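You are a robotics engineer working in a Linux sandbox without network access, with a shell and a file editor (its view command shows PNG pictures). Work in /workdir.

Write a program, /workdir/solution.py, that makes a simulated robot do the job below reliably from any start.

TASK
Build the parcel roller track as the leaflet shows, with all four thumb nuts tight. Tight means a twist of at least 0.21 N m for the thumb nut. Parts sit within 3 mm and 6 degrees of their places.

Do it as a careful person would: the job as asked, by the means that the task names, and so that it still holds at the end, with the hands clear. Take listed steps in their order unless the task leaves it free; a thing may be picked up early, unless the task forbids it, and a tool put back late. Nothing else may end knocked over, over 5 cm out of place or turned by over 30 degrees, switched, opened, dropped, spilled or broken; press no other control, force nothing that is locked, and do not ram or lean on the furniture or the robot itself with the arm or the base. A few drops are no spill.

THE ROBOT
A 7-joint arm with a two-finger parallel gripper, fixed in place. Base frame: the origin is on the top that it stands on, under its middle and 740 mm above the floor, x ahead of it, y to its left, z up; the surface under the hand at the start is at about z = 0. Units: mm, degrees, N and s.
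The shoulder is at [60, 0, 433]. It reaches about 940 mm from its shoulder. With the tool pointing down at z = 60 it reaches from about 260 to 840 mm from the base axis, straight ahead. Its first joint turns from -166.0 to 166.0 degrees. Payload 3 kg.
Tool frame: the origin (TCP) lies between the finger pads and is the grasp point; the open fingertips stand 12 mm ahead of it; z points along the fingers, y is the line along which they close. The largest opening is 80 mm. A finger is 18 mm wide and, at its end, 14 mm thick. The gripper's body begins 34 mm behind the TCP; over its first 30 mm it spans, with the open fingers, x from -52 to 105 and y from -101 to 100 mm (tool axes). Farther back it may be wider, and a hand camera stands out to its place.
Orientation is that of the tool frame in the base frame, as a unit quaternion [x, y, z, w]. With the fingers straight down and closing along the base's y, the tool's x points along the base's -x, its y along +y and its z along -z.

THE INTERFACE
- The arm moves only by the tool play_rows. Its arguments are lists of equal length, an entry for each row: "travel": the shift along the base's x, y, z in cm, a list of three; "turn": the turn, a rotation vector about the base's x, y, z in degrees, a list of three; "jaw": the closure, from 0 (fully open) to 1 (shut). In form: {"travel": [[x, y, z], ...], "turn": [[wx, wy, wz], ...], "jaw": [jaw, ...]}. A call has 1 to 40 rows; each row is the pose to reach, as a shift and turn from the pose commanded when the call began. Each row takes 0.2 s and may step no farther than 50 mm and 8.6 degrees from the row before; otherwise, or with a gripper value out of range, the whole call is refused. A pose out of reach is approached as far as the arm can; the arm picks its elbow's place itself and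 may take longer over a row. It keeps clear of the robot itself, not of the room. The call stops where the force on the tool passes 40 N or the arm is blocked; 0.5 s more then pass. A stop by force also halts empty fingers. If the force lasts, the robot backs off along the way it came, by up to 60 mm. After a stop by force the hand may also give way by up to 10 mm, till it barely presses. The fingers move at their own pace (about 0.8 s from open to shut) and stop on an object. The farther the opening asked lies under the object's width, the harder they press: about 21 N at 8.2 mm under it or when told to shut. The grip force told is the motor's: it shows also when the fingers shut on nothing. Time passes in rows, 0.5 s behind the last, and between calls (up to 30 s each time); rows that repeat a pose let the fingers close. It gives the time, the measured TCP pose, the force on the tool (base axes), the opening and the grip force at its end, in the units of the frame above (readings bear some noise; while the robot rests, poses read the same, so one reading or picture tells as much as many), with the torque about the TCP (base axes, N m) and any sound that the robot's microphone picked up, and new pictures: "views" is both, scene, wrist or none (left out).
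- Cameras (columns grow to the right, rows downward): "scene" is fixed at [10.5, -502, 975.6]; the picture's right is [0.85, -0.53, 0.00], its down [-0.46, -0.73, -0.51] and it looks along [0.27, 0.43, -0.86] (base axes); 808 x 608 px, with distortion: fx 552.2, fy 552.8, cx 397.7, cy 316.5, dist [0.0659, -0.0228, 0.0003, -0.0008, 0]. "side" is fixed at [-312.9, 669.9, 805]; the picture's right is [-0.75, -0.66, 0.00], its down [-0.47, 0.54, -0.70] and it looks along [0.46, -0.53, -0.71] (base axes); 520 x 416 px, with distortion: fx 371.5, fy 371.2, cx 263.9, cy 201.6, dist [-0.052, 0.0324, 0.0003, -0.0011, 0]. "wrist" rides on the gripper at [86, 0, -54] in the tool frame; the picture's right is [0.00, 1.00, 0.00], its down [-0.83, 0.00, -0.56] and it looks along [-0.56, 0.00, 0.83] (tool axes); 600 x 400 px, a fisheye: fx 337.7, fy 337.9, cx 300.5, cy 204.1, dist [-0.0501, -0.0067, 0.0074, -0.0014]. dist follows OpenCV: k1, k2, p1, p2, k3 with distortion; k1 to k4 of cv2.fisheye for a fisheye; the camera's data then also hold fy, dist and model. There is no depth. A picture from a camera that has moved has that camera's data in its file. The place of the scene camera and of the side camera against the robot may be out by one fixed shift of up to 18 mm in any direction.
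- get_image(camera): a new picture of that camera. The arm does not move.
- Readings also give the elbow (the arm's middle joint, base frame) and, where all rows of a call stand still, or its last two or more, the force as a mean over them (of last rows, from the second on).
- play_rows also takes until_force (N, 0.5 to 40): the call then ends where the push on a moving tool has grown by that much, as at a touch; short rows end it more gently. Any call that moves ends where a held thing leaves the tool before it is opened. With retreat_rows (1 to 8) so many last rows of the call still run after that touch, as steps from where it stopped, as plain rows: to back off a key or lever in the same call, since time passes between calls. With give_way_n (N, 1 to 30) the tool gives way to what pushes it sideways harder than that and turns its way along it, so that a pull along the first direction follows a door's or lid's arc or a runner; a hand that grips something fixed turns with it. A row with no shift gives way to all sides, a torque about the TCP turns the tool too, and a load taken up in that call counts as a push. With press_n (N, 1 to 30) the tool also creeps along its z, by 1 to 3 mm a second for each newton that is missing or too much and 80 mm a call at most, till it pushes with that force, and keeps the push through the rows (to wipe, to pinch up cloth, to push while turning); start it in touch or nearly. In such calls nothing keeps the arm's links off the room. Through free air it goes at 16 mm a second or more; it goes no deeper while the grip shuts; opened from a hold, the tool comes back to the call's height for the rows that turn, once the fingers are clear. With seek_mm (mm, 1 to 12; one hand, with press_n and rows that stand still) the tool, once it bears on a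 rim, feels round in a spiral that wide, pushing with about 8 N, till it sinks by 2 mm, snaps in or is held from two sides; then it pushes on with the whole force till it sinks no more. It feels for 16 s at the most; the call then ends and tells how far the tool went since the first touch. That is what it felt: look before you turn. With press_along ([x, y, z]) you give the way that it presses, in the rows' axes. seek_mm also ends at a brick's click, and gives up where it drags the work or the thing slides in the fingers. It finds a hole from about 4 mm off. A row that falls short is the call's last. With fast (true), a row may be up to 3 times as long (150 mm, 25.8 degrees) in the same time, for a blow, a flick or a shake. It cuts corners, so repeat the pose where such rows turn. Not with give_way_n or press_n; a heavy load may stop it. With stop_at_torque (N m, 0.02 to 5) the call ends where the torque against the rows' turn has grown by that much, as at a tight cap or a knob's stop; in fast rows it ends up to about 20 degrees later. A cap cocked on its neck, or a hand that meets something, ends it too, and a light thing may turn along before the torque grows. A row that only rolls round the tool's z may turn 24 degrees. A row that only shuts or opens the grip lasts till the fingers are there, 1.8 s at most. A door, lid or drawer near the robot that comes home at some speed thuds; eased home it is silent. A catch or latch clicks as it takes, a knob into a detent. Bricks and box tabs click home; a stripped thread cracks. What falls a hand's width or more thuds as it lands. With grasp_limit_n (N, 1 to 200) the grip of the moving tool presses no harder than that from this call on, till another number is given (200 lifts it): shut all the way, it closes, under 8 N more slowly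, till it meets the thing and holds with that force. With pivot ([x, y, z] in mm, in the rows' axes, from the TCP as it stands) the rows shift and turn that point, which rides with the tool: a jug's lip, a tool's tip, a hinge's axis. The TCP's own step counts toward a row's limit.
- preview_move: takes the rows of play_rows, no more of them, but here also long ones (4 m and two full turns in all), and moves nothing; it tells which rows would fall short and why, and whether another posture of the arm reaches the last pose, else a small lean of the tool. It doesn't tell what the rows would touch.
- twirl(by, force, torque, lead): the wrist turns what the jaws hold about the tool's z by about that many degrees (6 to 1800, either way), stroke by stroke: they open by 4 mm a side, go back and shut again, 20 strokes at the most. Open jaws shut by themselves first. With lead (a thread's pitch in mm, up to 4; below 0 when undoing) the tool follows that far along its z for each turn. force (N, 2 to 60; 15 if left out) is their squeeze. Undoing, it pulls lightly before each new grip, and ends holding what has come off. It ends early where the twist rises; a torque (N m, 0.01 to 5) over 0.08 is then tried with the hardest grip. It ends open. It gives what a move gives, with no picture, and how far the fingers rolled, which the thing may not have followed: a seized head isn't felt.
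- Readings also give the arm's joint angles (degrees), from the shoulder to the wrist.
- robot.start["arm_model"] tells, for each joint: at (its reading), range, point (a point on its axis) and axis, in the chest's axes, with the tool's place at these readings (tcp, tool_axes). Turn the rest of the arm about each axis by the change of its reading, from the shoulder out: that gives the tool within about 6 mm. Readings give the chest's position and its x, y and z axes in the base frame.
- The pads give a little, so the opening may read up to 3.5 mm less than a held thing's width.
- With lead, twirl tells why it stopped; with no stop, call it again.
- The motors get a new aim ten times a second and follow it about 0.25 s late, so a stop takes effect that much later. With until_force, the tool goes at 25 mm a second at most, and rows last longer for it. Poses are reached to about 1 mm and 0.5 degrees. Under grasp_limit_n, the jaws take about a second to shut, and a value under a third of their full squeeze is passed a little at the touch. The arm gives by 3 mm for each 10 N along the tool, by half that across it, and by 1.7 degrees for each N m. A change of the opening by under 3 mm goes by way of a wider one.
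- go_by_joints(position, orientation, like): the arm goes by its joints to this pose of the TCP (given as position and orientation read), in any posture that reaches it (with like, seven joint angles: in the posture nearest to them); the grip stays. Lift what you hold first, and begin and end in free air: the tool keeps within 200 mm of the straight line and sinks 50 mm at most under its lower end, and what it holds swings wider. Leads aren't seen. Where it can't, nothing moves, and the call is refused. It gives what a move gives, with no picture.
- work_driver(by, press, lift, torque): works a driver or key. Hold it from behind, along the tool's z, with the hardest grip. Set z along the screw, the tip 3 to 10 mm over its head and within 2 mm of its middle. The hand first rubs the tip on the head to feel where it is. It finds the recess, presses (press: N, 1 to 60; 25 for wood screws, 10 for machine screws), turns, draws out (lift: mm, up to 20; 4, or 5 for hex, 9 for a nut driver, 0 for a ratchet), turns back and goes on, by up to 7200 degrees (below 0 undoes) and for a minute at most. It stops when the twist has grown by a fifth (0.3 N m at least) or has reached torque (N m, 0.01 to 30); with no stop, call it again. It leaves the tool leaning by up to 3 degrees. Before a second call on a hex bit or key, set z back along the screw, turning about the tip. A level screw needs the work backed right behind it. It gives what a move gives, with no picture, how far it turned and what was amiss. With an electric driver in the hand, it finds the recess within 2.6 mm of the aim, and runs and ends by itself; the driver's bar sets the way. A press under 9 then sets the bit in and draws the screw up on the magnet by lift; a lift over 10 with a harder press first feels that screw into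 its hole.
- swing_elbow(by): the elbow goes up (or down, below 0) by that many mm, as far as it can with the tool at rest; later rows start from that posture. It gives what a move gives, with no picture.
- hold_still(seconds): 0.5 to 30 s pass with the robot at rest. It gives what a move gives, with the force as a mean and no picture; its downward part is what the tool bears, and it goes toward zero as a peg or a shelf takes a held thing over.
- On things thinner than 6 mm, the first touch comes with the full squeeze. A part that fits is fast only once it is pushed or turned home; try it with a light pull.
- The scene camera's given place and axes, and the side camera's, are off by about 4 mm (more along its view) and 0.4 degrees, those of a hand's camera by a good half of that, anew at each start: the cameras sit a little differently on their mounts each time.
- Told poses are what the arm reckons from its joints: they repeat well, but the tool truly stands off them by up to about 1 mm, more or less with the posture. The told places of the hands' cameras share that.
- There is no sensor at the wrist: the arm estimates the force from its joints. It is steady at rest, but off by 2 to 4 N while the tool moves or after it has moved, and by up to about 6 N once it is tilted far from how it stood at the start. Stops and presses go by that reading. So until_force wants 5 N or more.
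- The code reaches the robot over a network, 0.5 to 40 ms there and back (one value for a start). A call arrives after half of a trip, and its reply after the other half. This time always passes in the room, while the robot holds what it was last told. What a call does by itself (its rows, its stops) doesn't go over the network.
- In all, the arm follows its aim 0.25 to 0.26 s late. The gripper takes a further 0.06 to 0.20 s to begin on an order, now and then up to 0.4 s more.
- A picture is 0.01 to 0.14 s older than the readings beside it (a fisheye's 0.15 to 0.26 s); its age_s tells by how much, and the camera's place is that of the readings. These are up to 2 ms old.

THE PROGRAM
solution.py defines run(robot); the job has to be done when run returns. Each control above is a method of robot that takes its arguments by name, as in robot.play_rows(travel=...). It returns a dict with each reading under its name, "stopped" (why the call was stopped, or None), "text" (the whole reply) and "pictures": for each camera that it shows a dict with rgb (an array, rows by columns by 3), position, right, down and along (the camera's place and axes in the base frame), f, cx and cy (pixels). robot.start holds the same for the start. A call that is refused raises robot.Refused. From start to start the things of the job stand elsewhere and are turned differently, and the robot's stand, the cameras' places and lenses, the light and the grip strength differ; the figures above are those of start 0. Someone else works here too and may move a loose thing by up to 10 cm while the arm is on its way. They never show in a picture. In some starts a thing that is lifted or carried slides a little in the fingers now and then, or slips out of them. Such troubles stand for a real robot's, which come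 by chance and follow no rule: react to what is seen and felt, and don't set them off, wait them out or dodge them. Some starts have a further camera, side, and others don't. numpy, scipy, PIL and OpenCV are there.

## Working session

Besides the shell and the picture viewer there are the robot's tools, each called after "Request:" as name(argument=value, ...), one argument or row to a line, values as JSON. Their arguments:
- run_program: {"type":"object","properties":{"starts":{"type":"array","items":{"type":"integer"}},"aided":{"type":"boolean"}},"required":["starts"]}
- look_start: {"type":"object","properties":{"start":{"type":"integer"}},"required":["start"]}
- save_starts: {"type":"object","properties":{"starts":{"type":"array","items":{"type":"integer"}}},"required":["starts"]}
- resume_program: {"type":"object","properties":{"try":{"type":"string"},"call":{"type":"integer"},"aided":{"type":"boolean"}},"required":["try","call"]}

Start 0 reads:
time_s: 0.0
position: [358.8, 424.7, 284.5]
orientation: [0.0, 1.0, 0.0, 0.0]
ft_force: [0.0, 0.0, 0.0]
ft_torque: [0.0, 0.0, 0.0]
finger_gap: 80.0
gripper_force: 0.0
joint angles: [55.1, 7.6, -0.3, 133.0, 0.0, 39.5, 54.8]
elbow: [131.0, 101.1, 735.3]
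chest position: [-0.1, 0.0, 433.1]
chest axes: [[1.0, 0.0004, 0.0], [-0.0004, 1.0, 0.0], [0.0, 0.0, 1.0]]
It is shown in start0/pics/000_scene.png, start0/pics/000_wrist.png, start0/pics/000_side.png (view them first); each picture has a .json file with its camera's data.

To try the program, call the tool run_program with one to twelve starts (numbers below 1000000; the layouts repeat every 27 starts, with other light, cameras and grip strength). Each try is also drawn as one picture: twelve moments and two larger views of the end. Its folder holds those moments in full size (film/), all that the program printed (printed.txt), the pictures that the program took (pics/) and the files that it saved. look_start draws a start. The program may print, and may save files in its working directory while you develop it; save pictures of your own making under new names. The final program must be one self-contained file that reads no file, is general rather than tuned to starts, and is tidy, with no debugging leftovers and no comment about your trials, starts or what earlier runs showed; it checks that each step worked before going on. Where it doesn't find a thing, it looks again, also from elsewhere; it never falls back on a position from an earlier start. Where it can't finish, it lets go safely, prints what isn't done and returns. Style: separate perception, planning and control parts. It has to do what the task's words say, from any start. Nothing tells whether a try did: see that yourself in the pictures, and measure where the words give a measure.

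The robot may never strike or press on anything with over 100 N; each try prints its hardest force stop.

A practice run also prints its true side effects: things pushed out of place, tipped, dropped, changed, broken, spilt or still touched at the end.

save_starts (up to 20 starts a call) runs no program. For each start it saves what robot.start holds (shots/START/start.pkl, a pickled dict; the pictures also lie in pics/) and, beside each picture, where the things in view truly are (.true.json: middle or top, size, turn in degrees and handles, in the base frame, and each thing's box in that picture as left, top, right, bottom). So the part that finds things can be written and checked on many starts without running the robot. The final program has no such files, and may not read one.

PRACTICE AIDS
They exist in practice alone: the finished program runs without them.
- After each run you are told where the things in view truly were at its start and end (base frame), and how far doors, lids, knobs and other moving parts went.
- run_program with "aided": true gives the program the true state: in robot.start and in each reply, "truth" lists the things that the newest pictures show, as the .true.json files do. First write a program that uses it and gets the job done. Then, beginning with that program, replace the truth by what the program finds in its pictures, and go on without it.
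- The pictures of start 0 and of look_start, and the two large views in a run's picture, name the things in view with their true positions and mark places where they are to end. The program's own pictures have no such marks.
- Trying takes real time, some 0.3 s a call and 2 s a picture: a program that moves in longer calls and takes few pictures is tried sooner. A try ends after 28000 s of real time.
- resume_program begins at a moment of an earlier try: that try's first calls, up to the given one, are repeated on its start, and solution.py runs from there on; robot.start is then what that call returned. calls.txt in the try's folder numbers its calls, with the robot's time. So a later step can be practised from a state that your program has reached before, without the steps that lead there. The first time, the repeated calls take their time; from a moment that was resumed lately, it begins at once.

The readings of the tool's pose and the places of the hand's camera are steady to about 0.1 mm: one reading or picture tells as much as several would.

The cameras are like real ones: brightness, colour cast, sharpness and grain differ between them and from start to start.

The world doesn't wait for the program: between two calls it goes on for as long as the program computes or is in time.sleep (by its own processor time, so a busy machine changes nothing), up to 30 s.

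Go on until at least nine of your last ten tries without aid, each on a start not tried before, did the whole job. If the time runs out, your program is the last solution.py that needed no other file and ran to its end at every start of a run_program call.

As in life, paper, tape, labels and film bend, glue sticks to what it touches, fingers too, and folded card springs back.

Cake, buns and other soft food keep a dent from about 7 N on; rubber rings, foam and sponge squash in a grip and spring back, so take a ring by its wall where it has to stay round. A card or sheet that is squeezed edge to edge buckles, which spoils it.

```bash
cd /workdir; ls -laR . | head -50; cat start0/pics/*.json; nproc; free -g; python3 -c "import cv2,scipy,numpy;print(cv2.__version__,scipy.__version__,numpy.__version__)"
```

```text
.:
total 16
drwxr-xr-x  4 agent agent 4096 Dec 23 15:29 .
drwxr-xr-x 22 root  root  4096 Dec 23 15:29 ..
drwxr-xr-x  2 agent agent 4096 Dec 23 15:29 pics
drwxr-xr-x  3 agent agent 4096 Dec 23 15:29 start0

./pics:
total 8
drwxr-xr-x 2 agent agent 4096 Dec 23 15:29 .
drwxr-xr-x 4 agent agent 4096 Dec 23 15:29 ..

./start0:
total 12
drwxr-xr-x 3 agent agent 4096 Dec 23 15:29 .
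drwxr-xr-x 4 agent agent 4096 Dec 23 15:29 ..
drwxr-xr-x 2 agent agent 4096 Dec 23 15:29 pics

./start0/pics:
total 1292
drwxr-xr-x 2 agent agent   4096 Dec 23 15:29 .
drwxr-xr-x 3 agent agent   4096 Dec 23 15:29 ..
-rw-r--r-- 1 agent agent    274 Jan  1  1970 000_scene.json
-rw-r--r-- 1 agent agent 670316 Jan  1  1970 000_scene.png
-rw-r--r-- 1 agent agent    275 Jan  1  1970 000_side.json
-rw-r--r-- 1 agent agent 315967 Jan  1  1970 000_side.png
-rw-r--r-- 1 agent agent    271 Jan  1  1970 000_wrist.json
-rw-r--r-- 1 agent agent 308604 Jan  1  1970 000_wrist.png
{"position": [10.5, -502.0, 975.6], "right": [0.8455, -0.5339, 0.0], "down": [-0.4584, -0.7259, -0.5128], "along": [0.2738, 0.4336, -0.8585], "f": 552.2, "cx": 397.7, "cy": 316.5, "fy": 552.8, "dist": [0.0659, -0.0228, 0.0003, -0.0008, 0], "model": "radial", "age_s": 0.047}{"position": [-312.9, 669.9, 805.0], "right": [-0.7501, -0.6614, 0.0], "down": [-0.4722, 0.5355, -0.7002], "along": [0.4631, -0.5252, -0.7139], "f": 371.5, "cx": 263.9, "cy": 201.6, "fy": 371.2, "dist": [-0.052, 0.0324, 0.0003, -0.0011, 0], "model": "radial", "age_s": 0.041}{"position": [272.5, 424.6, 340.0], "right": [-0.0015, 1.0, -0.0006], "down": [0.8268, 0.0016, 0.5624], "along": [0.5624, 0.0004, -0.8268], "f": 337.7, "cx": 300.5, "cy": 204.1, "fy": 337.9, "dist": [-0.0501, -0.0067, 0.0074, -0.0014], "model": "fisheye", "age_s": 0.213}2
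               total        used        free      shared  buff/cache   available
Mem:               3           0           3           0           0           3
Swap:              0           0           0
4.12.0 1.16.1 2.3.5
```

View /workdir/start0/pics/000_scene.png

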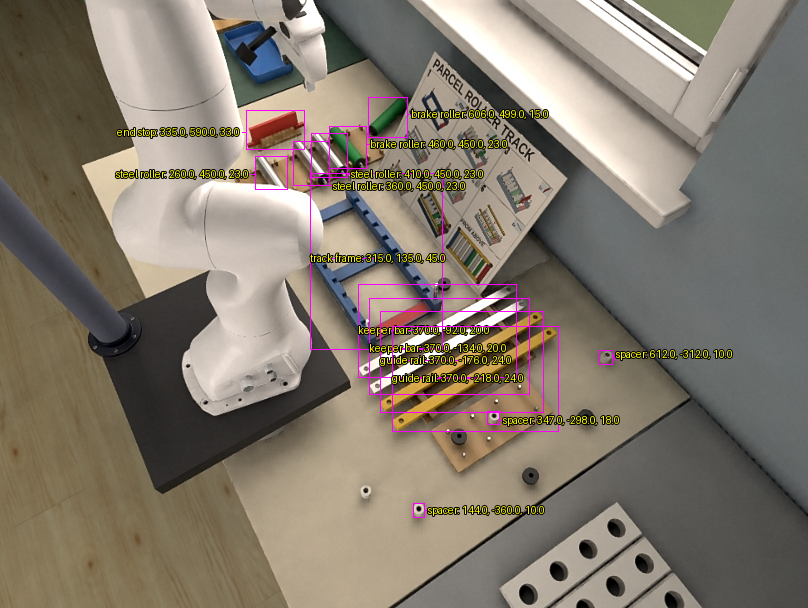

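View /workdir/start0/pics/000_wrist.png

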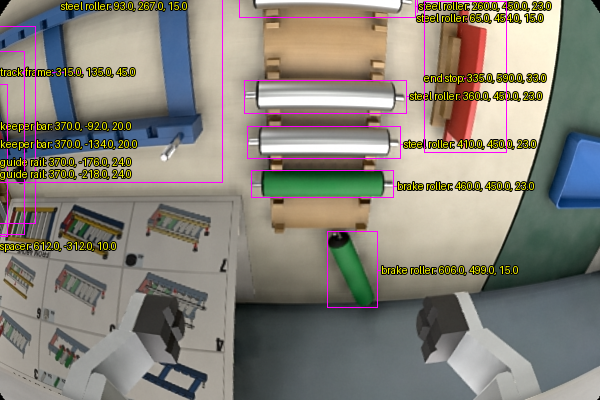

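View /workdir/start0/pics/000_side.png

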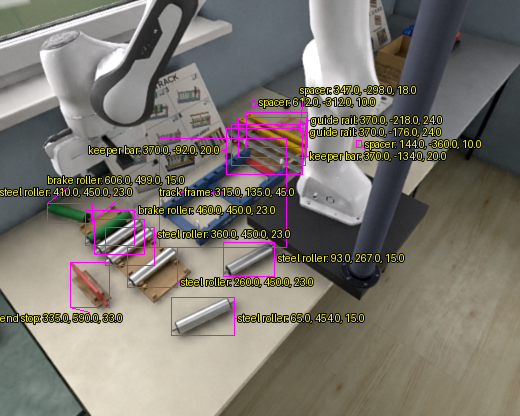

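Request:
save_starts(
  starts=[0,1,2,3,4,5,6,7,8,9,10,11,12,13,14,15,16,17,18,19],
)

```text
shots/0: start.pkl, pics/000_scene.true.json, pics/000_wrist.true.json, pics/000_side.true.json
shots/1: start.pkl, pics/000_scene.true.json, pics/000_wrist.true.json, pics/000_side.true.json
shots/2: start.pkl, pics/000_scene.true.json, pics/000_wrist.true.json, pics/000_side.true.json
shots/3: start.pkl, pics/000_scene.true.json, pics/000_wrist.true.json, pics/000_side.true.json
shots/4: start.pkl, pics/000_scene.true.json, pics/000_wrist.true.json, pics/000_side.true.json
shots/5: start.pkl, pics/000_scene.true.json, pics/000_wrist.true.json, pics/000_side.true.json
shots/6: start.pkl, pics/000_scene.true.json, pics/000_wrist.true.json, pics/000_side.true.json
shots/7: start.pkl, pics/000_scene.true.json, pics/000_wrist.true.json, pics/000_side.true.json
shots/8: start.pkl, pics/000_scene.true.json, pics/000_wrist.true.json, pics/000_side.true.json
shots/9: start.pkl, pics/000_scene.true.json, pics/000_wrist.true.json, pics/000_side.true.json
shots/10: start.pkl, pics/000_scene.true.json, pics/000_wrist.true.json, pics/000_side.true.json
shots/11: start.pkl, pics/000_scene.true.json, pics/000_wrist.true.json, pics/000_side.true.json
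shots/12: start.pkl, pics/000_scene.true.json, pics/000_wrist.true.json, pics/000_side.true.json
shots/13: start.pkl, pics/000_scene.true.json, pics/000_wrist.true.json, pics/000_side.true.json
shots/14: start.pkl, pics/000_scene.true.json, pics/000_wrist.true.json, pics/000_side.true.json
shots/15: start.pkl, pics/000_scene.true.json, pics/000_wrist.true.json, pics/000_side.true.json
shots/16: start.pkl, pics/000_scene.true.json, pics/000_wrist.true.json, pics/000_side.true.json
shots/17: start.pkl, pics/000_scene.true.json, pics/000_wrist.true.json, pics/000_side.true.json
shots/18: start.pkl, pics/000_scene.true.json, pics/000_wrist.true.json, pics/000_side.true.json
shots/19: start.pkl, pics/000_scene.true.json, pics/000_wrist.true.json, pics/000_side.true.json
```

Request:
save_starts(
  starts=[20,21,22,23,24,25,26,27,28,29,30,31,32,33,34,35,36,37,38,39],
)

```text
shots/20: start.pkl, pics/000_scene.true.json, pics/000_wrist.true.json, pics/000_side.true.json
shots/21: start.pkl, pics/000_scene.true.json, pics/000_wrist.true.json, pics/000_side.true.json
shots/22: start.pkl, pics/000_scene.true.json, pics/000_wrist.true.json, pics/000_side.true.json
shots/23: start.pkl, pics/000_scene.true.json, pics/000_wrist.true.json, pics/000_side.true.json
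shots/24: start.pkl, pics/000_scene.true.json, pics/000_wrist.true.json, pics/000_side.true.json
shots/25: start.pkl, pics/000_scene.true.json, pics/000_wrist.true.json, pics/000_side.true.json
shots/26: start.pkl, pics/000_scene.true.json, pics/000_wrist.true.json, pics/000_side.true.json
shots/27: start.pkl, pics/000_scene.true.json, pics/000_wrist.true.json, pics/000_side.true.json
shots/28: start.pkl, pics/000_scene.true.json, pics/000_wrist.true.json, pics/000_side.true.json
shots/29: start.pkl, pics/000_scene.true.json, pics/000_wrist.true.json, pics/000_side.true.json
shots/30: start.pkl, pics/000_scene.true.json, pics/000_wrist.true.json, pics/000_side.true.json
shots/31: start.pkl, pics/000_scene.true.json, pics/000_wrist.true.json, pics/000_side.true.json
shots/32: start.pkl, pics/000_scene.true.json, pics/000_wrist.true.json, pics/000_side.true.json
shots/33: start.pkl, pics/000_scene.true.json, pics/000_wrist.true.json, pics/000_side.true.json
shots/34: start.pkl, pics/000_scene.true.json, pics/000_wrist.true.json, pics/000_side.true.json
shots/35: start.pkl, pics/000_scene.true.json, pics/000_wrist.true.json, pics/000_side.true.json
shots/36: start.pkl, pics/000_scene.true.json, pics/000_wrist.true.json, pics/000_side.true.json
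shots/37: start.pkl, pics/000_scene.true.json, pics/000_wrist.true.json, pics/000_side.true.json
shots/38: start.pkl, pics/000_scene.true.json, pics/000_wrist.true.json, pics/000_side.true.json
shots/39: start.pkl, pics/000_scene.true.json, pics/000_wrist.true.json, pics/000_side.true.json
```

```bash
cd /workdir; ls -R shots/0; python3 - <<'E'
import pickle,json
s=pickle.load(open('shots/0/start.pkl','rb'))
for k,v in s.items():
    if k=='pictures':
        for c,p in v.items(): print(c,{a:(b if a!='rgb' else b.shape) for a,b in p.items()})
    else: print(k,':',v)
for c in ['scene','wrist','side']:
    print(c); 
    d=json.load(open(f'shots/0/pics/000_{c}.true.json'))
    print(json.dumps(d))
E
```

```text
shots/0:
pics
start.pkl

shots/0/pics:
000_scene.json
000_scene.png
000_scene.true.json
000_side.json
000_side.png
000_side.true.json
000_wrist.json
000_wrist.png
000_wrist.true.json
stopped : None
text : time_s: 0.0
position: [358.8, 424.7, 284.5]
orientation: [0.0, 1.0, 0.0, 0.0]
ft_force: [0.0, 0.0, 0.0]
ft_torque: [0.0, 0.0, 0.0]
finger_gap: 80.0
gripper_force: 0.0
joint angles: [55.1, 7.6, -0.3, 133.0, 0.0, 39.5, 54.8]
elbow: [131.0, 101.1, 735.3]
chest position: [-0.1, 0.0, 433.1]
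chest axes: [[1.0, 0.0004, 0.0], [-0.0004, 1.0, 0.0], [0.0, 0.0, 1.0]]
time_s : 0.0
position : [358.8, 424.7, 284.5]
orientation : [0.0, 1.0, 0.0, 0.0]
ft_force : [0.0, 0.0, 0.0]
ft_torque : [0.0, 0.0, 0.0]
finger_gap : 80.0
gripper_force : 0.0
joint angles : [55.1, 7.6, -0.3, 133.0, 0.0, 39.5, 54.8]
elbow : [131.0, 101.1, 735.3]
chest position : [-0.1, 0.0, 433.1]
chest axes : [[1.0, 0.0004, 0.0], [-0.0004, 1.0, 0.0], [0.0, 0.0, 1.0]]
scene {'position': array([  10.5, -502. ,  975.6]), 'right': array([ 0.8455, -0.5339,  0.    ]), 'down': array([-0.4584, -0.7259, -0.5128]), 'along': array([ 0.2738,  0.4336, -0.8585]), 'f': 552.2, 'cx': 397.7, 'cy': 316.5, 'fy': 552.8, 'dist': array([ 0.0659, -0.0228,  0.0003, -0.0008,  0.    ]), 'model': 'radial', 'age_s': 0.047, 'rgb': (608, 808, 3)}
wrist {'position': array([272.5, 424.6, 340. ]), 'right': array([-1.5e-03,  1.0e+00, -6.0e-04]), 'down': array([0.8268, 0.0016, 0.5624]), 'along': array([ 5.624e-01,  4.000e-04, -8.268e-01]), 'f': 337.7, 'cx': 300.5, 'cy': 204.1, 'fy': 337.9, 'dist': array([-0.0501, -0.0067,  0.0074, -0.0014]), 'model': 'fisheye', 'age_s': 0.213, 'rgb': (400, 600, 3)}
side {'position': array([-312.9,  669.9,  805. ]), 'right': array([-0.7501, -0.6614,  0.    ]), 'down': array([-0.4722,  0.5355, -0.7002]), 'along': array([ 0.4631, -0.5252, -0.7139]), 'f': 371.5, 'cx': 263.9, 'cy': 201.6, 'fy': 371.2, 'dist': array([-0.052 ,  0.0324,  0.0003, -0.0011,  0.    ]), 'model': 'radial', 'age_s': 0.041, 'rgb': (416, 520, 3)}
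arm_model : {'at': [55.11, 7.56, -0.28, 132.99, 0.02, 39.48, 54.83], 'range': [[-164.0, 164.0], [-99.0, 99.0], [-164.0, 164.0], [6.0, 174.0], [-164.0, 164.0], [-33.0, 179.0], [-209.0, 119.0]], 'point': [[60.0, 0.0, 0.0], [60.0, 0.0, 0.0], [83.8, 34.1, 313.3], [130.9, 101.0, 302.4], [308.3, 352.4, 58.3], [308.3, 352.4, 58.3], [359.0, 424.2, -48.7]], 'axis': [[0.0, 0.0, 1.0], [-0.8203, 0.572, 0.0], [0.0753, 0.1079, 0.9913], [-0.8174, 0.576, -0.0007], [0.3664, 0.5191, -0.7722], [-0.8173, 0.5763, -0.0004], [0.0, -0.0007, -1.0]], 'slides': [False, False, False, False, False, False, False], 'tcp': [359.0, 424.2, -148.7], 'tool_axes': [[-1.0, 0.0003, 0.0], [0.0003, 1.0, -0.0007], [0.0, -0.0007, -1.0]]}
scene
{"time_s": 0.0, "things": [{"name": "track frame", "centre": [315.0, 135.0, 45.0], "size": [370.0, 176.0, 90.0], "yaw": -90.0, "tilt": 0, "foot_top_z": [0.0, 90.0], "box": [310, 173, 442, 349]}, {"name": "steel roller", "centre": [93.0, 267.0, 15.0], "size": [30.0, 156.0, 30.0], "yaw": 166.0, "tilt": 0, "foot_top_z": [0.0, 30.0]}, {"name": "steel roller", "centre": [260.0, 450.0, 23.0], "size": [30.0, 156.0, 30.0], "yaw": 0.0, "tilt": 0, "foot_top_z": [8.0, 38.0], "box": [255, 156, 287, 189]}, {"name": "steel roller", "centre": [65.0, 454.0, 15.0], "size": [30.0, 156.0, 30.0], "yaw": -20.0, "tilt": 0, "foot_top_z": [0.0, 30.0]}, {"name": "steel roller", "centre": [360.0, 450.0, 23.0], "size": [30.0, 156.0, 30.0], "yaw": 0.0, "tilt": 0, "foot_top_z": [8.0, 38.0], "box": [293, 141, 329, 185]}, {"name": "brake roller", "centre": [460.0, 450.0, 23.0], "size": [30.0, 156.0, 30.0], "yaw": 0.0, "tilt": 0, "foot_top_z": [8.0, 38.0], "box": [329, 126, 366, 168]}, {"name": "steel roller", "centre": [410.0, 450.0, 23.0], "size": [30.0, 156.0, 30.0], "yaw": 0.0, "tilt": 0, "foot_top_z":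 [8.0, 38.0], "box": [311, 133, 347, 177]}, {"name": "brake roller", "centre": [606.0, 499.0, 15.0], "size": [30.0, 156.0, 30.0], "yaw": 113.0, "tilt": 0, "foot_top_z": [0.0, 30.0], "box": [368, 97, 407, 137]}, {"name": "end stop", "centre": [335.0, 590.0, 33.0], "size": [8.0, 156.0, 50.0], "yaw": -90.0, "tilt": 0, "foot_top_z": [8.0, 58.0], "box": [246, 110, 304, 149]}, {"name": "keeper bar", "centre": [370.0, -92.0, 20.0], "size": [370.0, 19.0, 4.0], "yaw": 0.0, "tilt": 0, "foot_top_z": [18.0, 22.0], "box": [358, 284, 516, 377]}, {"name": "guide rail", "centre": [370.0, -176.0, 24.0], "size": [370.0, 19.0, 12.0], "yaw": 0.0, "tilt": 0, "foot_top_z": [18.0, 30.0], "box": [380, 311, 543, 412]}, {"name": "keeper bar", "centre": [370.0, -134.0, 20.0], "size": [370.0, 19.0, 4.0], "yaw": 0.0, "tilt": 0, "foot_top_z": [18.0, 22.0], "box": [369, 298, 529, 394]}, {"name": "guide rail", "centre": [370.0, -218.0, 24.0], "size": [370.0, 19.0, 12.0], "yaw": 0.0, "tilt": 0, "foot_top_z": [18.0, 30.0], "box": [392, 326, 558, 431]}, {"name": "spacer", "centre": [612.0, -312.0, 10.0], "size": [18.0, 18.0, 20.0], "yaw": 106.0, "tilt": 0, "foot_top_z": [0.0, 20.0], "box": [599, 350, 612, 364]}, {"name": "spacer", "centre": [144.0, -360.0, 10.0], "size": [18.0, 18.0, 20.0], "yaw": -75.0, "tilt": 0, "foot_top_z": [0.0, 20.0], "box": [413, 503, 424, 517]}, {"name": "spacer", "centre": [347.0, -298.0, 18.0], "size": [18.0, 18.0, 20.0], "yaw": 135.0, "tilt": 0, "foot_top_z": [8.0, 28.0], "box": [487, 411, 499, 424]}]}
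wrist
{"time_s": 0.0, "things": [{"name": "track frame", "centre": [315.0, 135.0, 45.0], "size": [370.0, 176.0, 90.0], "yaw": -90.0, "tilt": 0, "foot_top_z": [0.0, 90.0], "box": [-58, -39, 222, 182]}, {"name": "steel roller", "centre": [93.0, 267.0, 15.0], "size": [30.0, 156.0, 30.0], "yaw": 166.0, "tilt": 0, "foot_top_z": [0.0, 30.0], "box": [61, -149, 224, -68]}, {"name": "steel roller", "centre": [260.0, 450.0, 23.0], "size": [30.0, 156.0, 30.0], "yaw": 0.0, "tilt": 0, "foot_top_z": [8.0, 38.0], "box": [239, -19, 415, 17]}, {"name": "steel roller", "centre": [65.0, 454.0, 15.0], "size": [30.0, 156.0, 30.0], "yaw": -20.0, "tilt": 0, "foot_top_z": [0.0, 30.0], "box": [324, -154, 413, -128]}, {"name": "steel roller", "centre": [360.0, 450.0, 23.0], "size": [30.0, 156.0, 30.0], "yaw": 0.0, "tilt": 0, "foot_top_z": [8.0, 38.0], "box": [244, 80, 406, 113]}, {"name": "brake roller", "centre": [460.0, 450.0, 23.0], "size": [30.0, 156.0, 30.0], "yaw": 0.0, "tilt": 0, "foot_top_z": [8.0, 38.0], "box": [251, 170, 393, 197]}, {"name": "steel roller", "centre": [410.0, 450.0, 23.0], "size": [30.0, 156.0, 30.0], "yaw": 0.0, "tilt": 0, "foot_top_z": [8.0, 38.0], "box": [247, 126, 400, 158]}, {"name": "brake roller", "centre": [606.0, 499.0, 15.0], "size": [30.0, 156.0, 30.0], "yaw": 113.0, "tilt": 0, "foot_top_z": [0.0, 30.0], "box": [327, 231, 377, 307]}, {"name": "end stop", "centre": [335.0, 590.0, 33.0], "size": [8.0, 156.0, 50.0], "yaw": -90.0, "tilt": 0, "foot_top_z": [8.0, 58.0], "box": [424, 1, 506, 152]}, {"name": "keeper bar", "centre": [370.0, -92.0, 20.0], "size": [370.0, 19.0, 4.0], "yaw": 0.0, "tilt": 0, "foot_top_z": [18.0, 22.0], "box": [-58, 26, 35, 223]}, {"name": "guide rail", "centre": [370.0, -176.0, 24.0], "size": [370.0, 19.0, 12.0], "yaw": 0.0, "tilt": 0, "foot_top_z":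 [18.0, 30.0], "box": [-58, 84, 7, 236]}, {"name": "keeper bar", "centre": [370.0, -134.0, 20.0], "size": [370.0, 19.0, 4.0], "yaw": 0.0, "tilt": 0, "foot_top_z": [18.0, 22.0], "box": [-58, 51, 24, 234]}, {"name": "guide rail", "centre": [370.0, -218.0, 24.0], "size": [370.0, 19.0, 12.0], "yaw": 0.0, "tilt": 0, "foot_top_z": [18.0, 30.0], "box": [-58, 114, -8, 235]}, {"name": "spacer", "centre": [612.0, -312.0, 10.0], "size": [18.0, 18.0, 20.0], "yaw": 106.0, "tilt": 0, "foot_top_z": [0.0, 20.0], "box": [-27, 240, -17, 254]}, {"name": "spacer", "centre": [144.0, -360.0, 10.0], "size": [18.0, 18.0, 20.0], "yaw": -75.0, "tilt": 0, "foot_top_z": [0.0, 20.0]}, {"name": "spacer", "centre": [347.0, -298.0, 18.0], "size": [18.0, 18.0, 20.0], "yaw": 135.0, "tilt": 0, "foot_top_z": [8.0, 28.0]}]}
side
{"time_s": 0.0, "things": [{"name": "track frame", "centre": [315.0, 135.0, 45.0], "size": [370.0, 176.0, 90.0], "yaw": -90.0, "tilt": 0, "foot_top_z": [0.0, 90.0], "box": [159, 138, 286, 247]}, {"name": "steel roller", "centre": [93.0, 267.0, 15.0], "size": [30.0, 156.0, 30.0], "yaw": 166.0, "tilt": 0, "foot_top_z": [0.0, 30.0], "box": [223, 242, 274, 276]}, {"name": "steel roller", "centre": [260.0, 450.0, 23.0], "size": [30.0, 156.0, 30.0], "yaw": 0.0, "tilt": 0, "foot_top_z": [8.0, 38.0], "box": [127, 247, 177, 287]}, {"name": "steel roller", "centre": [65.0, 454.0, 15.0], "size": [30.0, 156.0, 30.0], "yaw": -20.0, "tilt": 0, "foot_top_z": [0.0, 30.0], "box": [171, 297, 234, 335]}, {"name": "steel roller", "centre": [360.0, 450.0, 23.0], "size": [30.0, 156.0, 30.0], "yaw": 0.0, "tilt": 0, "foot_top_z": [8.0, 38.0], "box": [105, 227, 154, 265]}, {"name": "brake roller", "centre": [460.0, 450.0, 23.0], "size": [30.0, 156.0, 30.0], "yaw": 0.0, "tilt": 0, "foot_top_z": [8.0, 38.0],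 "box": [85, 210, 134, 245]}, {"name": "steel roller", "centre": [410.0, 450.0, 23.0], "size": [30.0, 156.0, 30.0], "yaw": 0.0, "tilt": 0, "foot_top_z": [8.0, 38.0], "box": [94, 219, 144, 254]}, {"name": "brake roller", "centre": [606.0, 499.0, 15.0], "size": [30.0, 156.0, 30.0], "yaw": 113.0, "tilt": 0, "foot_top_z": [0.0, 30.0], "box": [47, 203, 92, 223]}, {"name": "end stop", "centre": [335.0, 590.0, 33.0], "size": [8.0, 156.0, 50.0], "yaw": -90.0, "tilt": 0, "foot_top_z": [8.0, 58.0], "box": [70, 262, 109, 307]}, {"name": "keeper bar", "centre": [370.0, -92.0, 20.0], "size": [370.0, 19.0, 4.0], "yaw": 0.0, "tilt": 0, "foot_top_z": [18.0, 22.0], "box": [226, 128, 302, 174]}, {"name": "guide rail", "centre": [370.0, -176.0, 24.0], "size": [370.0, 19.0, 12.0], "yaw": 0.0, "tilt": 0, "foot_top_z": [18.0, 30.0], "box": [238, 117, 306, 157]}, {"name": "keeper bar", "centre": [370.0, -134.0, 20.0], "size": [370.0, 19.0, 4.0], "yaw": 0.0, "tilt": 0, "foot_top_z": [18.0, 22.0], "box": [231, 124, 305, 165]}, {"name": "guide rail", "centre": [370.0, -218.0, 24.0], "size": [370.0, 19.0, 12.0], "yaw": 0.0, "tilt": 0, "foot_top_z": [18.0, 30.0], "box": [246, 112, 307, 147]}, {"name": "spacer", "centre": [612.0, -312.0, 10.0], "size": [18.0, 18.0, 20.0], "yaw": 106.0, "tilt": 0, "foot_top_z": [0.0, 20.0], "box": [251, 100, 255, 106]}, {"name": "spacer", "centre": [144.0, -360.0, 10.0], "size": [18.0, 18.0, 20.0], "yaw": -75.0, "tilt": 0, "foot_top_z": [0.0, 20.0], "box": [356, 140, 361, 147]}, {"name": "spacer", "centre": [347.0, -298.0, 18.0], "size": [18.0, 18.0, 20.0], "yaw": 135.0, "tilt": 0, "foot_top_z": [8.0, 28.0], "box": [300, 123, 306, 131]}]}
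```

```bash
cd /workdir; mkdir -p v; python3 - <<'E'
import pickle,json,numpy as np,cv2
ims=[]
for i in range(27):
    s=pickle.load(open(f'shots/{i}/start.pkl','rb'))
    im=s['pictures']['scene']['rgb']
    print(i,im.shape,s['position'],s['orientation'],s['joint angles'],s['chest position'],list(s['pictures']),np.round(s['pictures']['scene']['position']))
    im=cv2.resize(im,(640,480),interpolation=cv2.INTER_AREA)
    cv2.putText(im,str(i),(5,25),0,0.8,(255,255,0),2)
    ims.append(im)
for k in range(3):
    m=np.vstack([np.hstack(ims[k*9+r*3:k*9+r*3+3]) for r in range(3)])
    cv2.imwrite(f'v/sc{k}.png',m[:,:,::-1])
E
```

```text
0 (608, 808, 3) [358.8, 424.7, 284.5] [0.0, 1.0, 0.0, 0.0] [55.1, 7.6, -0.3, 133.0, 0.0, 39.5, 54.8] [-0.1, 0.0, 433.1] ['scene', 'wrist', 'side'] [  10. -502.  976.]
1 (608, 808, 3) [427.7, 361.1, 328.0] [-0.001, 1.0, 0.0, 0.0] [43.6, 2.4, 0.9, 132.1, -0.1, 45.6, 44.5] [-0.2, 0.0, 433.0] ['scene', 'wrist', 'side'] [ 140. -522.  959.]
2 (608, 808, 3) [477.8, -84.6, 318.2] [-0.002, 1.0, 0.0, 0.0] [16.4, -12.1, -28.4, 149.2, -8.5, 41.8, -5.3] [0.1, -0.1, 432.9] ['scene', 'wrist', 'side'] [-152.  726.  886.]
3 (608, 808, 3) [170.9, 372.2, 253.0] [0.001, 1.0, 0.0, 0.0] [71.7, -7.0, 1.8, 158.2, 0.5, 28.9, 73.2] [-0.1, -0.1, 433.1] ['scene', 'wrist', 'side'] [ 334. -854. 1122.]
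4 (608, 808, 3) [434.7, 352.4, 349.2] [-0.001, 1.0, 0.0, -0.001] [41.9, 0.3, 1.3, 131.1, 0.0, 48.6, 43.2] [-0.2, 0.0, 432.9] ['scene', 'wrist', 'side'] [-157. 1033.  777.]
5 (608, 808, 3) [251.1, 343.7, 253.5] [0.0, 1.0, -0.001, 0.0] [58.8, -6.4, 2.2, 157.3, 0.5, 29.1, 60.5] [0.1, 0.1, 432.9] ['scene', 'wrist', 'side'] [ 444. -379.  936.]
6 (608, 808, 3) [484.8, 12.4, 277.0] [-0.001, 1.0, 0.0, 0.0] [3.8, -5.3, -2.3, 151.1, -0.4, 34.2, 1.9] [0.0, -0.1, 433.0] ['scene', 'wrist', 'side'] [-398. 1296. 1385.]
7 (608, 808, 3) [337.0, 352.7, 271.4] [-0.001, 1.0, -0.001, -0.002] [51.1, -0.9, 0.7, 146.8, 0.1, 34.3, 51.7] [0.1, -0.1, 433.0] ['scene', 'wrist', 'side'] [ 394. -707.  831.]
8 (608, 808, 3) [468.1, -170.5, 276.7] [0.0, 1.0, 0.0, -0.001] [-22.0, -2.6, -0.7, 147.9, -0.1, 34.8, -22.6] [-0.0, 0.1, 433.0] ['scene', 'wrist', 'side'] [   4. -596.  698.]
9 (608, 808, 3) [479.0, -73.9, 281.3] [0.0, 1.0, 0.0, -0.001] [22.4, -6.9, -33.2, 150.8, -6.6, 35.2, -5.3] [-0.1, 0.0, 432.9] ['scene', 'wrist', 'side'] [-285.  844.  849.]
10 (608, 808, 3) [302.2, 280.3, 316.3] [-0.001, 1.0, 0.0, 0.0] [47.5, -20.4, 1.8, 159.2, 0.9, 41.2, 48.4] [-0.1, 0.0, 433.0] ['scene', 'wrist', 'side'] [ 387. -739.  804.]
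11 (608, 808, 3) [508.0, 234.5, 330.5] [0.0, 1.0, 0.0, 0.0] [27.5, 0.7, 0.1, 133.8, 0.0, 45.5, 27.6] [0.0, -0.1, 432.9] ['scene', 'wrist', 'side'] [-287. 1005. 1193.]
12 (608, 808, 3) [391.9, 271.6, 262.4] [0.0, 1.0, 0.0, 0.0] [38.5, -2.5, 0.8, 150.7, 0.1, 31.8, 39.2] [-0.1, 0.1, 433.0] ['scene', 'wrist', 'side'] [ -71. 1013.  763.]
13 (608, 808, 3) [429.8, 358.5, 332.3] [0.0, 1.0, 0.0, 0.0] [43.4, 2.0, 0.7, 132.0, 0.0, 46.1, 44.1] [0.0, -0.0, 433.1] ['scene', 'wrist', 'side'] [-188. -850. 1092.]
14 (608, 808, 3) [233.3, 382.3, 271.1] [-0.001, 1.0, -0.001, 0.0] [63.3, -5.2, 2.4, 152.2, 0.3, 33.1, 65.3] [-0.1, -0.2, 433.0] ['scene', 'wrist', 'side'] [ 268. -508.  855.]
15 (608, 808, 3) [326.6, 351.4, 271.9] [0.0, 1.0, 0.0, 0.0] [51.7, -2.2, 1.1, 148.3, 0.1, 33.9, 52.7] [-0.2, -0.0, 433.0] ['scene', 'wrist', 'side'] [-355. -552.  675.]
16 (608, 808, 3) [351.3, 403.4, 317.8] [0.0, 1.0, 0.0, 0.0] [53.6, 0.7, 0.6, 136.1, 0.0, 43.2, 54.2] [-0.1, 0.1, 433.0] ['scene', 'wrist', 'side'] [-288.  816.  762.]
17 (608, 808, 3) [515.7, 217.7, 352.0] [0.001, 1.0, 0.0, 0.0] [24.8, -1.4, 0.7, 132.8, 0.1, 48.6, 25.6] [-0.1, 0.1, 433.0] ['scene', 'wrist', 'side'] [ 303. -555.  875.]
18 (608, 808, 3) [485.1, 11.5, 277.3] [-0.001, 1.0, 0.0, 0.0] [5.1, -5.3, -3.6, 151.1, -0.6, 34.2, 1.9] [-0.1, -0.0, 433.1] ['scene', 'wrist', 'side'] [-21. 866. 773.]
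19 (608, 808, 3) [532.2, -11.2, 346.8] [-0.001, 1.0, 0.0, 0.0] [3.7, -6.3, -5.1, 139.4, -0.8, 46.8, -0.9] [-0.2, 0.1, 433.0] ['scene', 'wrist', 'side'] [ 519.  -63. 1541.]
20 (608, 808, 3) [549.2, 89.3, 326.9] [0.0, 1.0, 0.0, 0.0] [9.9, -0.3, 0.5, 135.7, 0.0, 44.5, 10.4] [-0.0, 0.1, 433.0] ['scene', 'wrist', 'side'] [-323. -360.  837.]
21 (608, 808, 3) [477.6, 86.5, 301.5] [0.0, 1.0, 0.0, 0.0] [9.1, -8.5, 2.7, 150.0, 0.6, 38.4, 11.2] [-0.2, -0.0, 432.9] ['scene', 'wrist', 'side'] [-160. -744. 1169.]
22 (608, 808, 3) [480.5, 70.1, 262.2] [-0.001, 1.0, 0.0, 0.001] [6.8, -3.0, 2.7, 151.3, 0.3, 31.5, 9.2] [0.2, -0.1, 433.0] ['scene', 'wrist', 'side'] [ 237. -674.  670.]
23 (608, 808, 3) [174.6, 460.1, 323.3] [-0.001, 1.0, 0.001, 0.001] [73.9, -3.5, 2.1, 140.3, 0.1, 43.1, 75.8] [0.0, -0.1, 433.1] ['scene', 'wrist', 'side'] [ 312. -507.  933.]
24 (608, 808, 3) [295.5, 423.1, 318.9] [0.0, 1.0, 0.0, 0.0] [58.9, -1.5, 2.0, 138.6, 0.1, 42.9, 60.8] [0.0, -0.2, 433.0] ['scene', 'wrist', 'side'] [  10. 1008.  763.]
25 (608, 808, 3) [435.6, 328.4, 291.0] [0.0, 1.0, 0.0, 0.0] [41.0, 3.9, 0.2, 136.8, 0.0, 39.3, 41.2] [0.1, -0.0, 432.9] ['scene', 'wrist', 'side'] [  17. -515.  856.]
26 (608, 808, 3) [467.4, -275.6, 331.7] [-0.001, 1.0, 0.0, -0.001] [-33.4, -1.6, -0.7, 136.4, 0.0, 45.2, -34.1] [-0.1, -0.1, 432.9] ['scene', 'wrist', 'side'] [  28. -604.  918.]
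```

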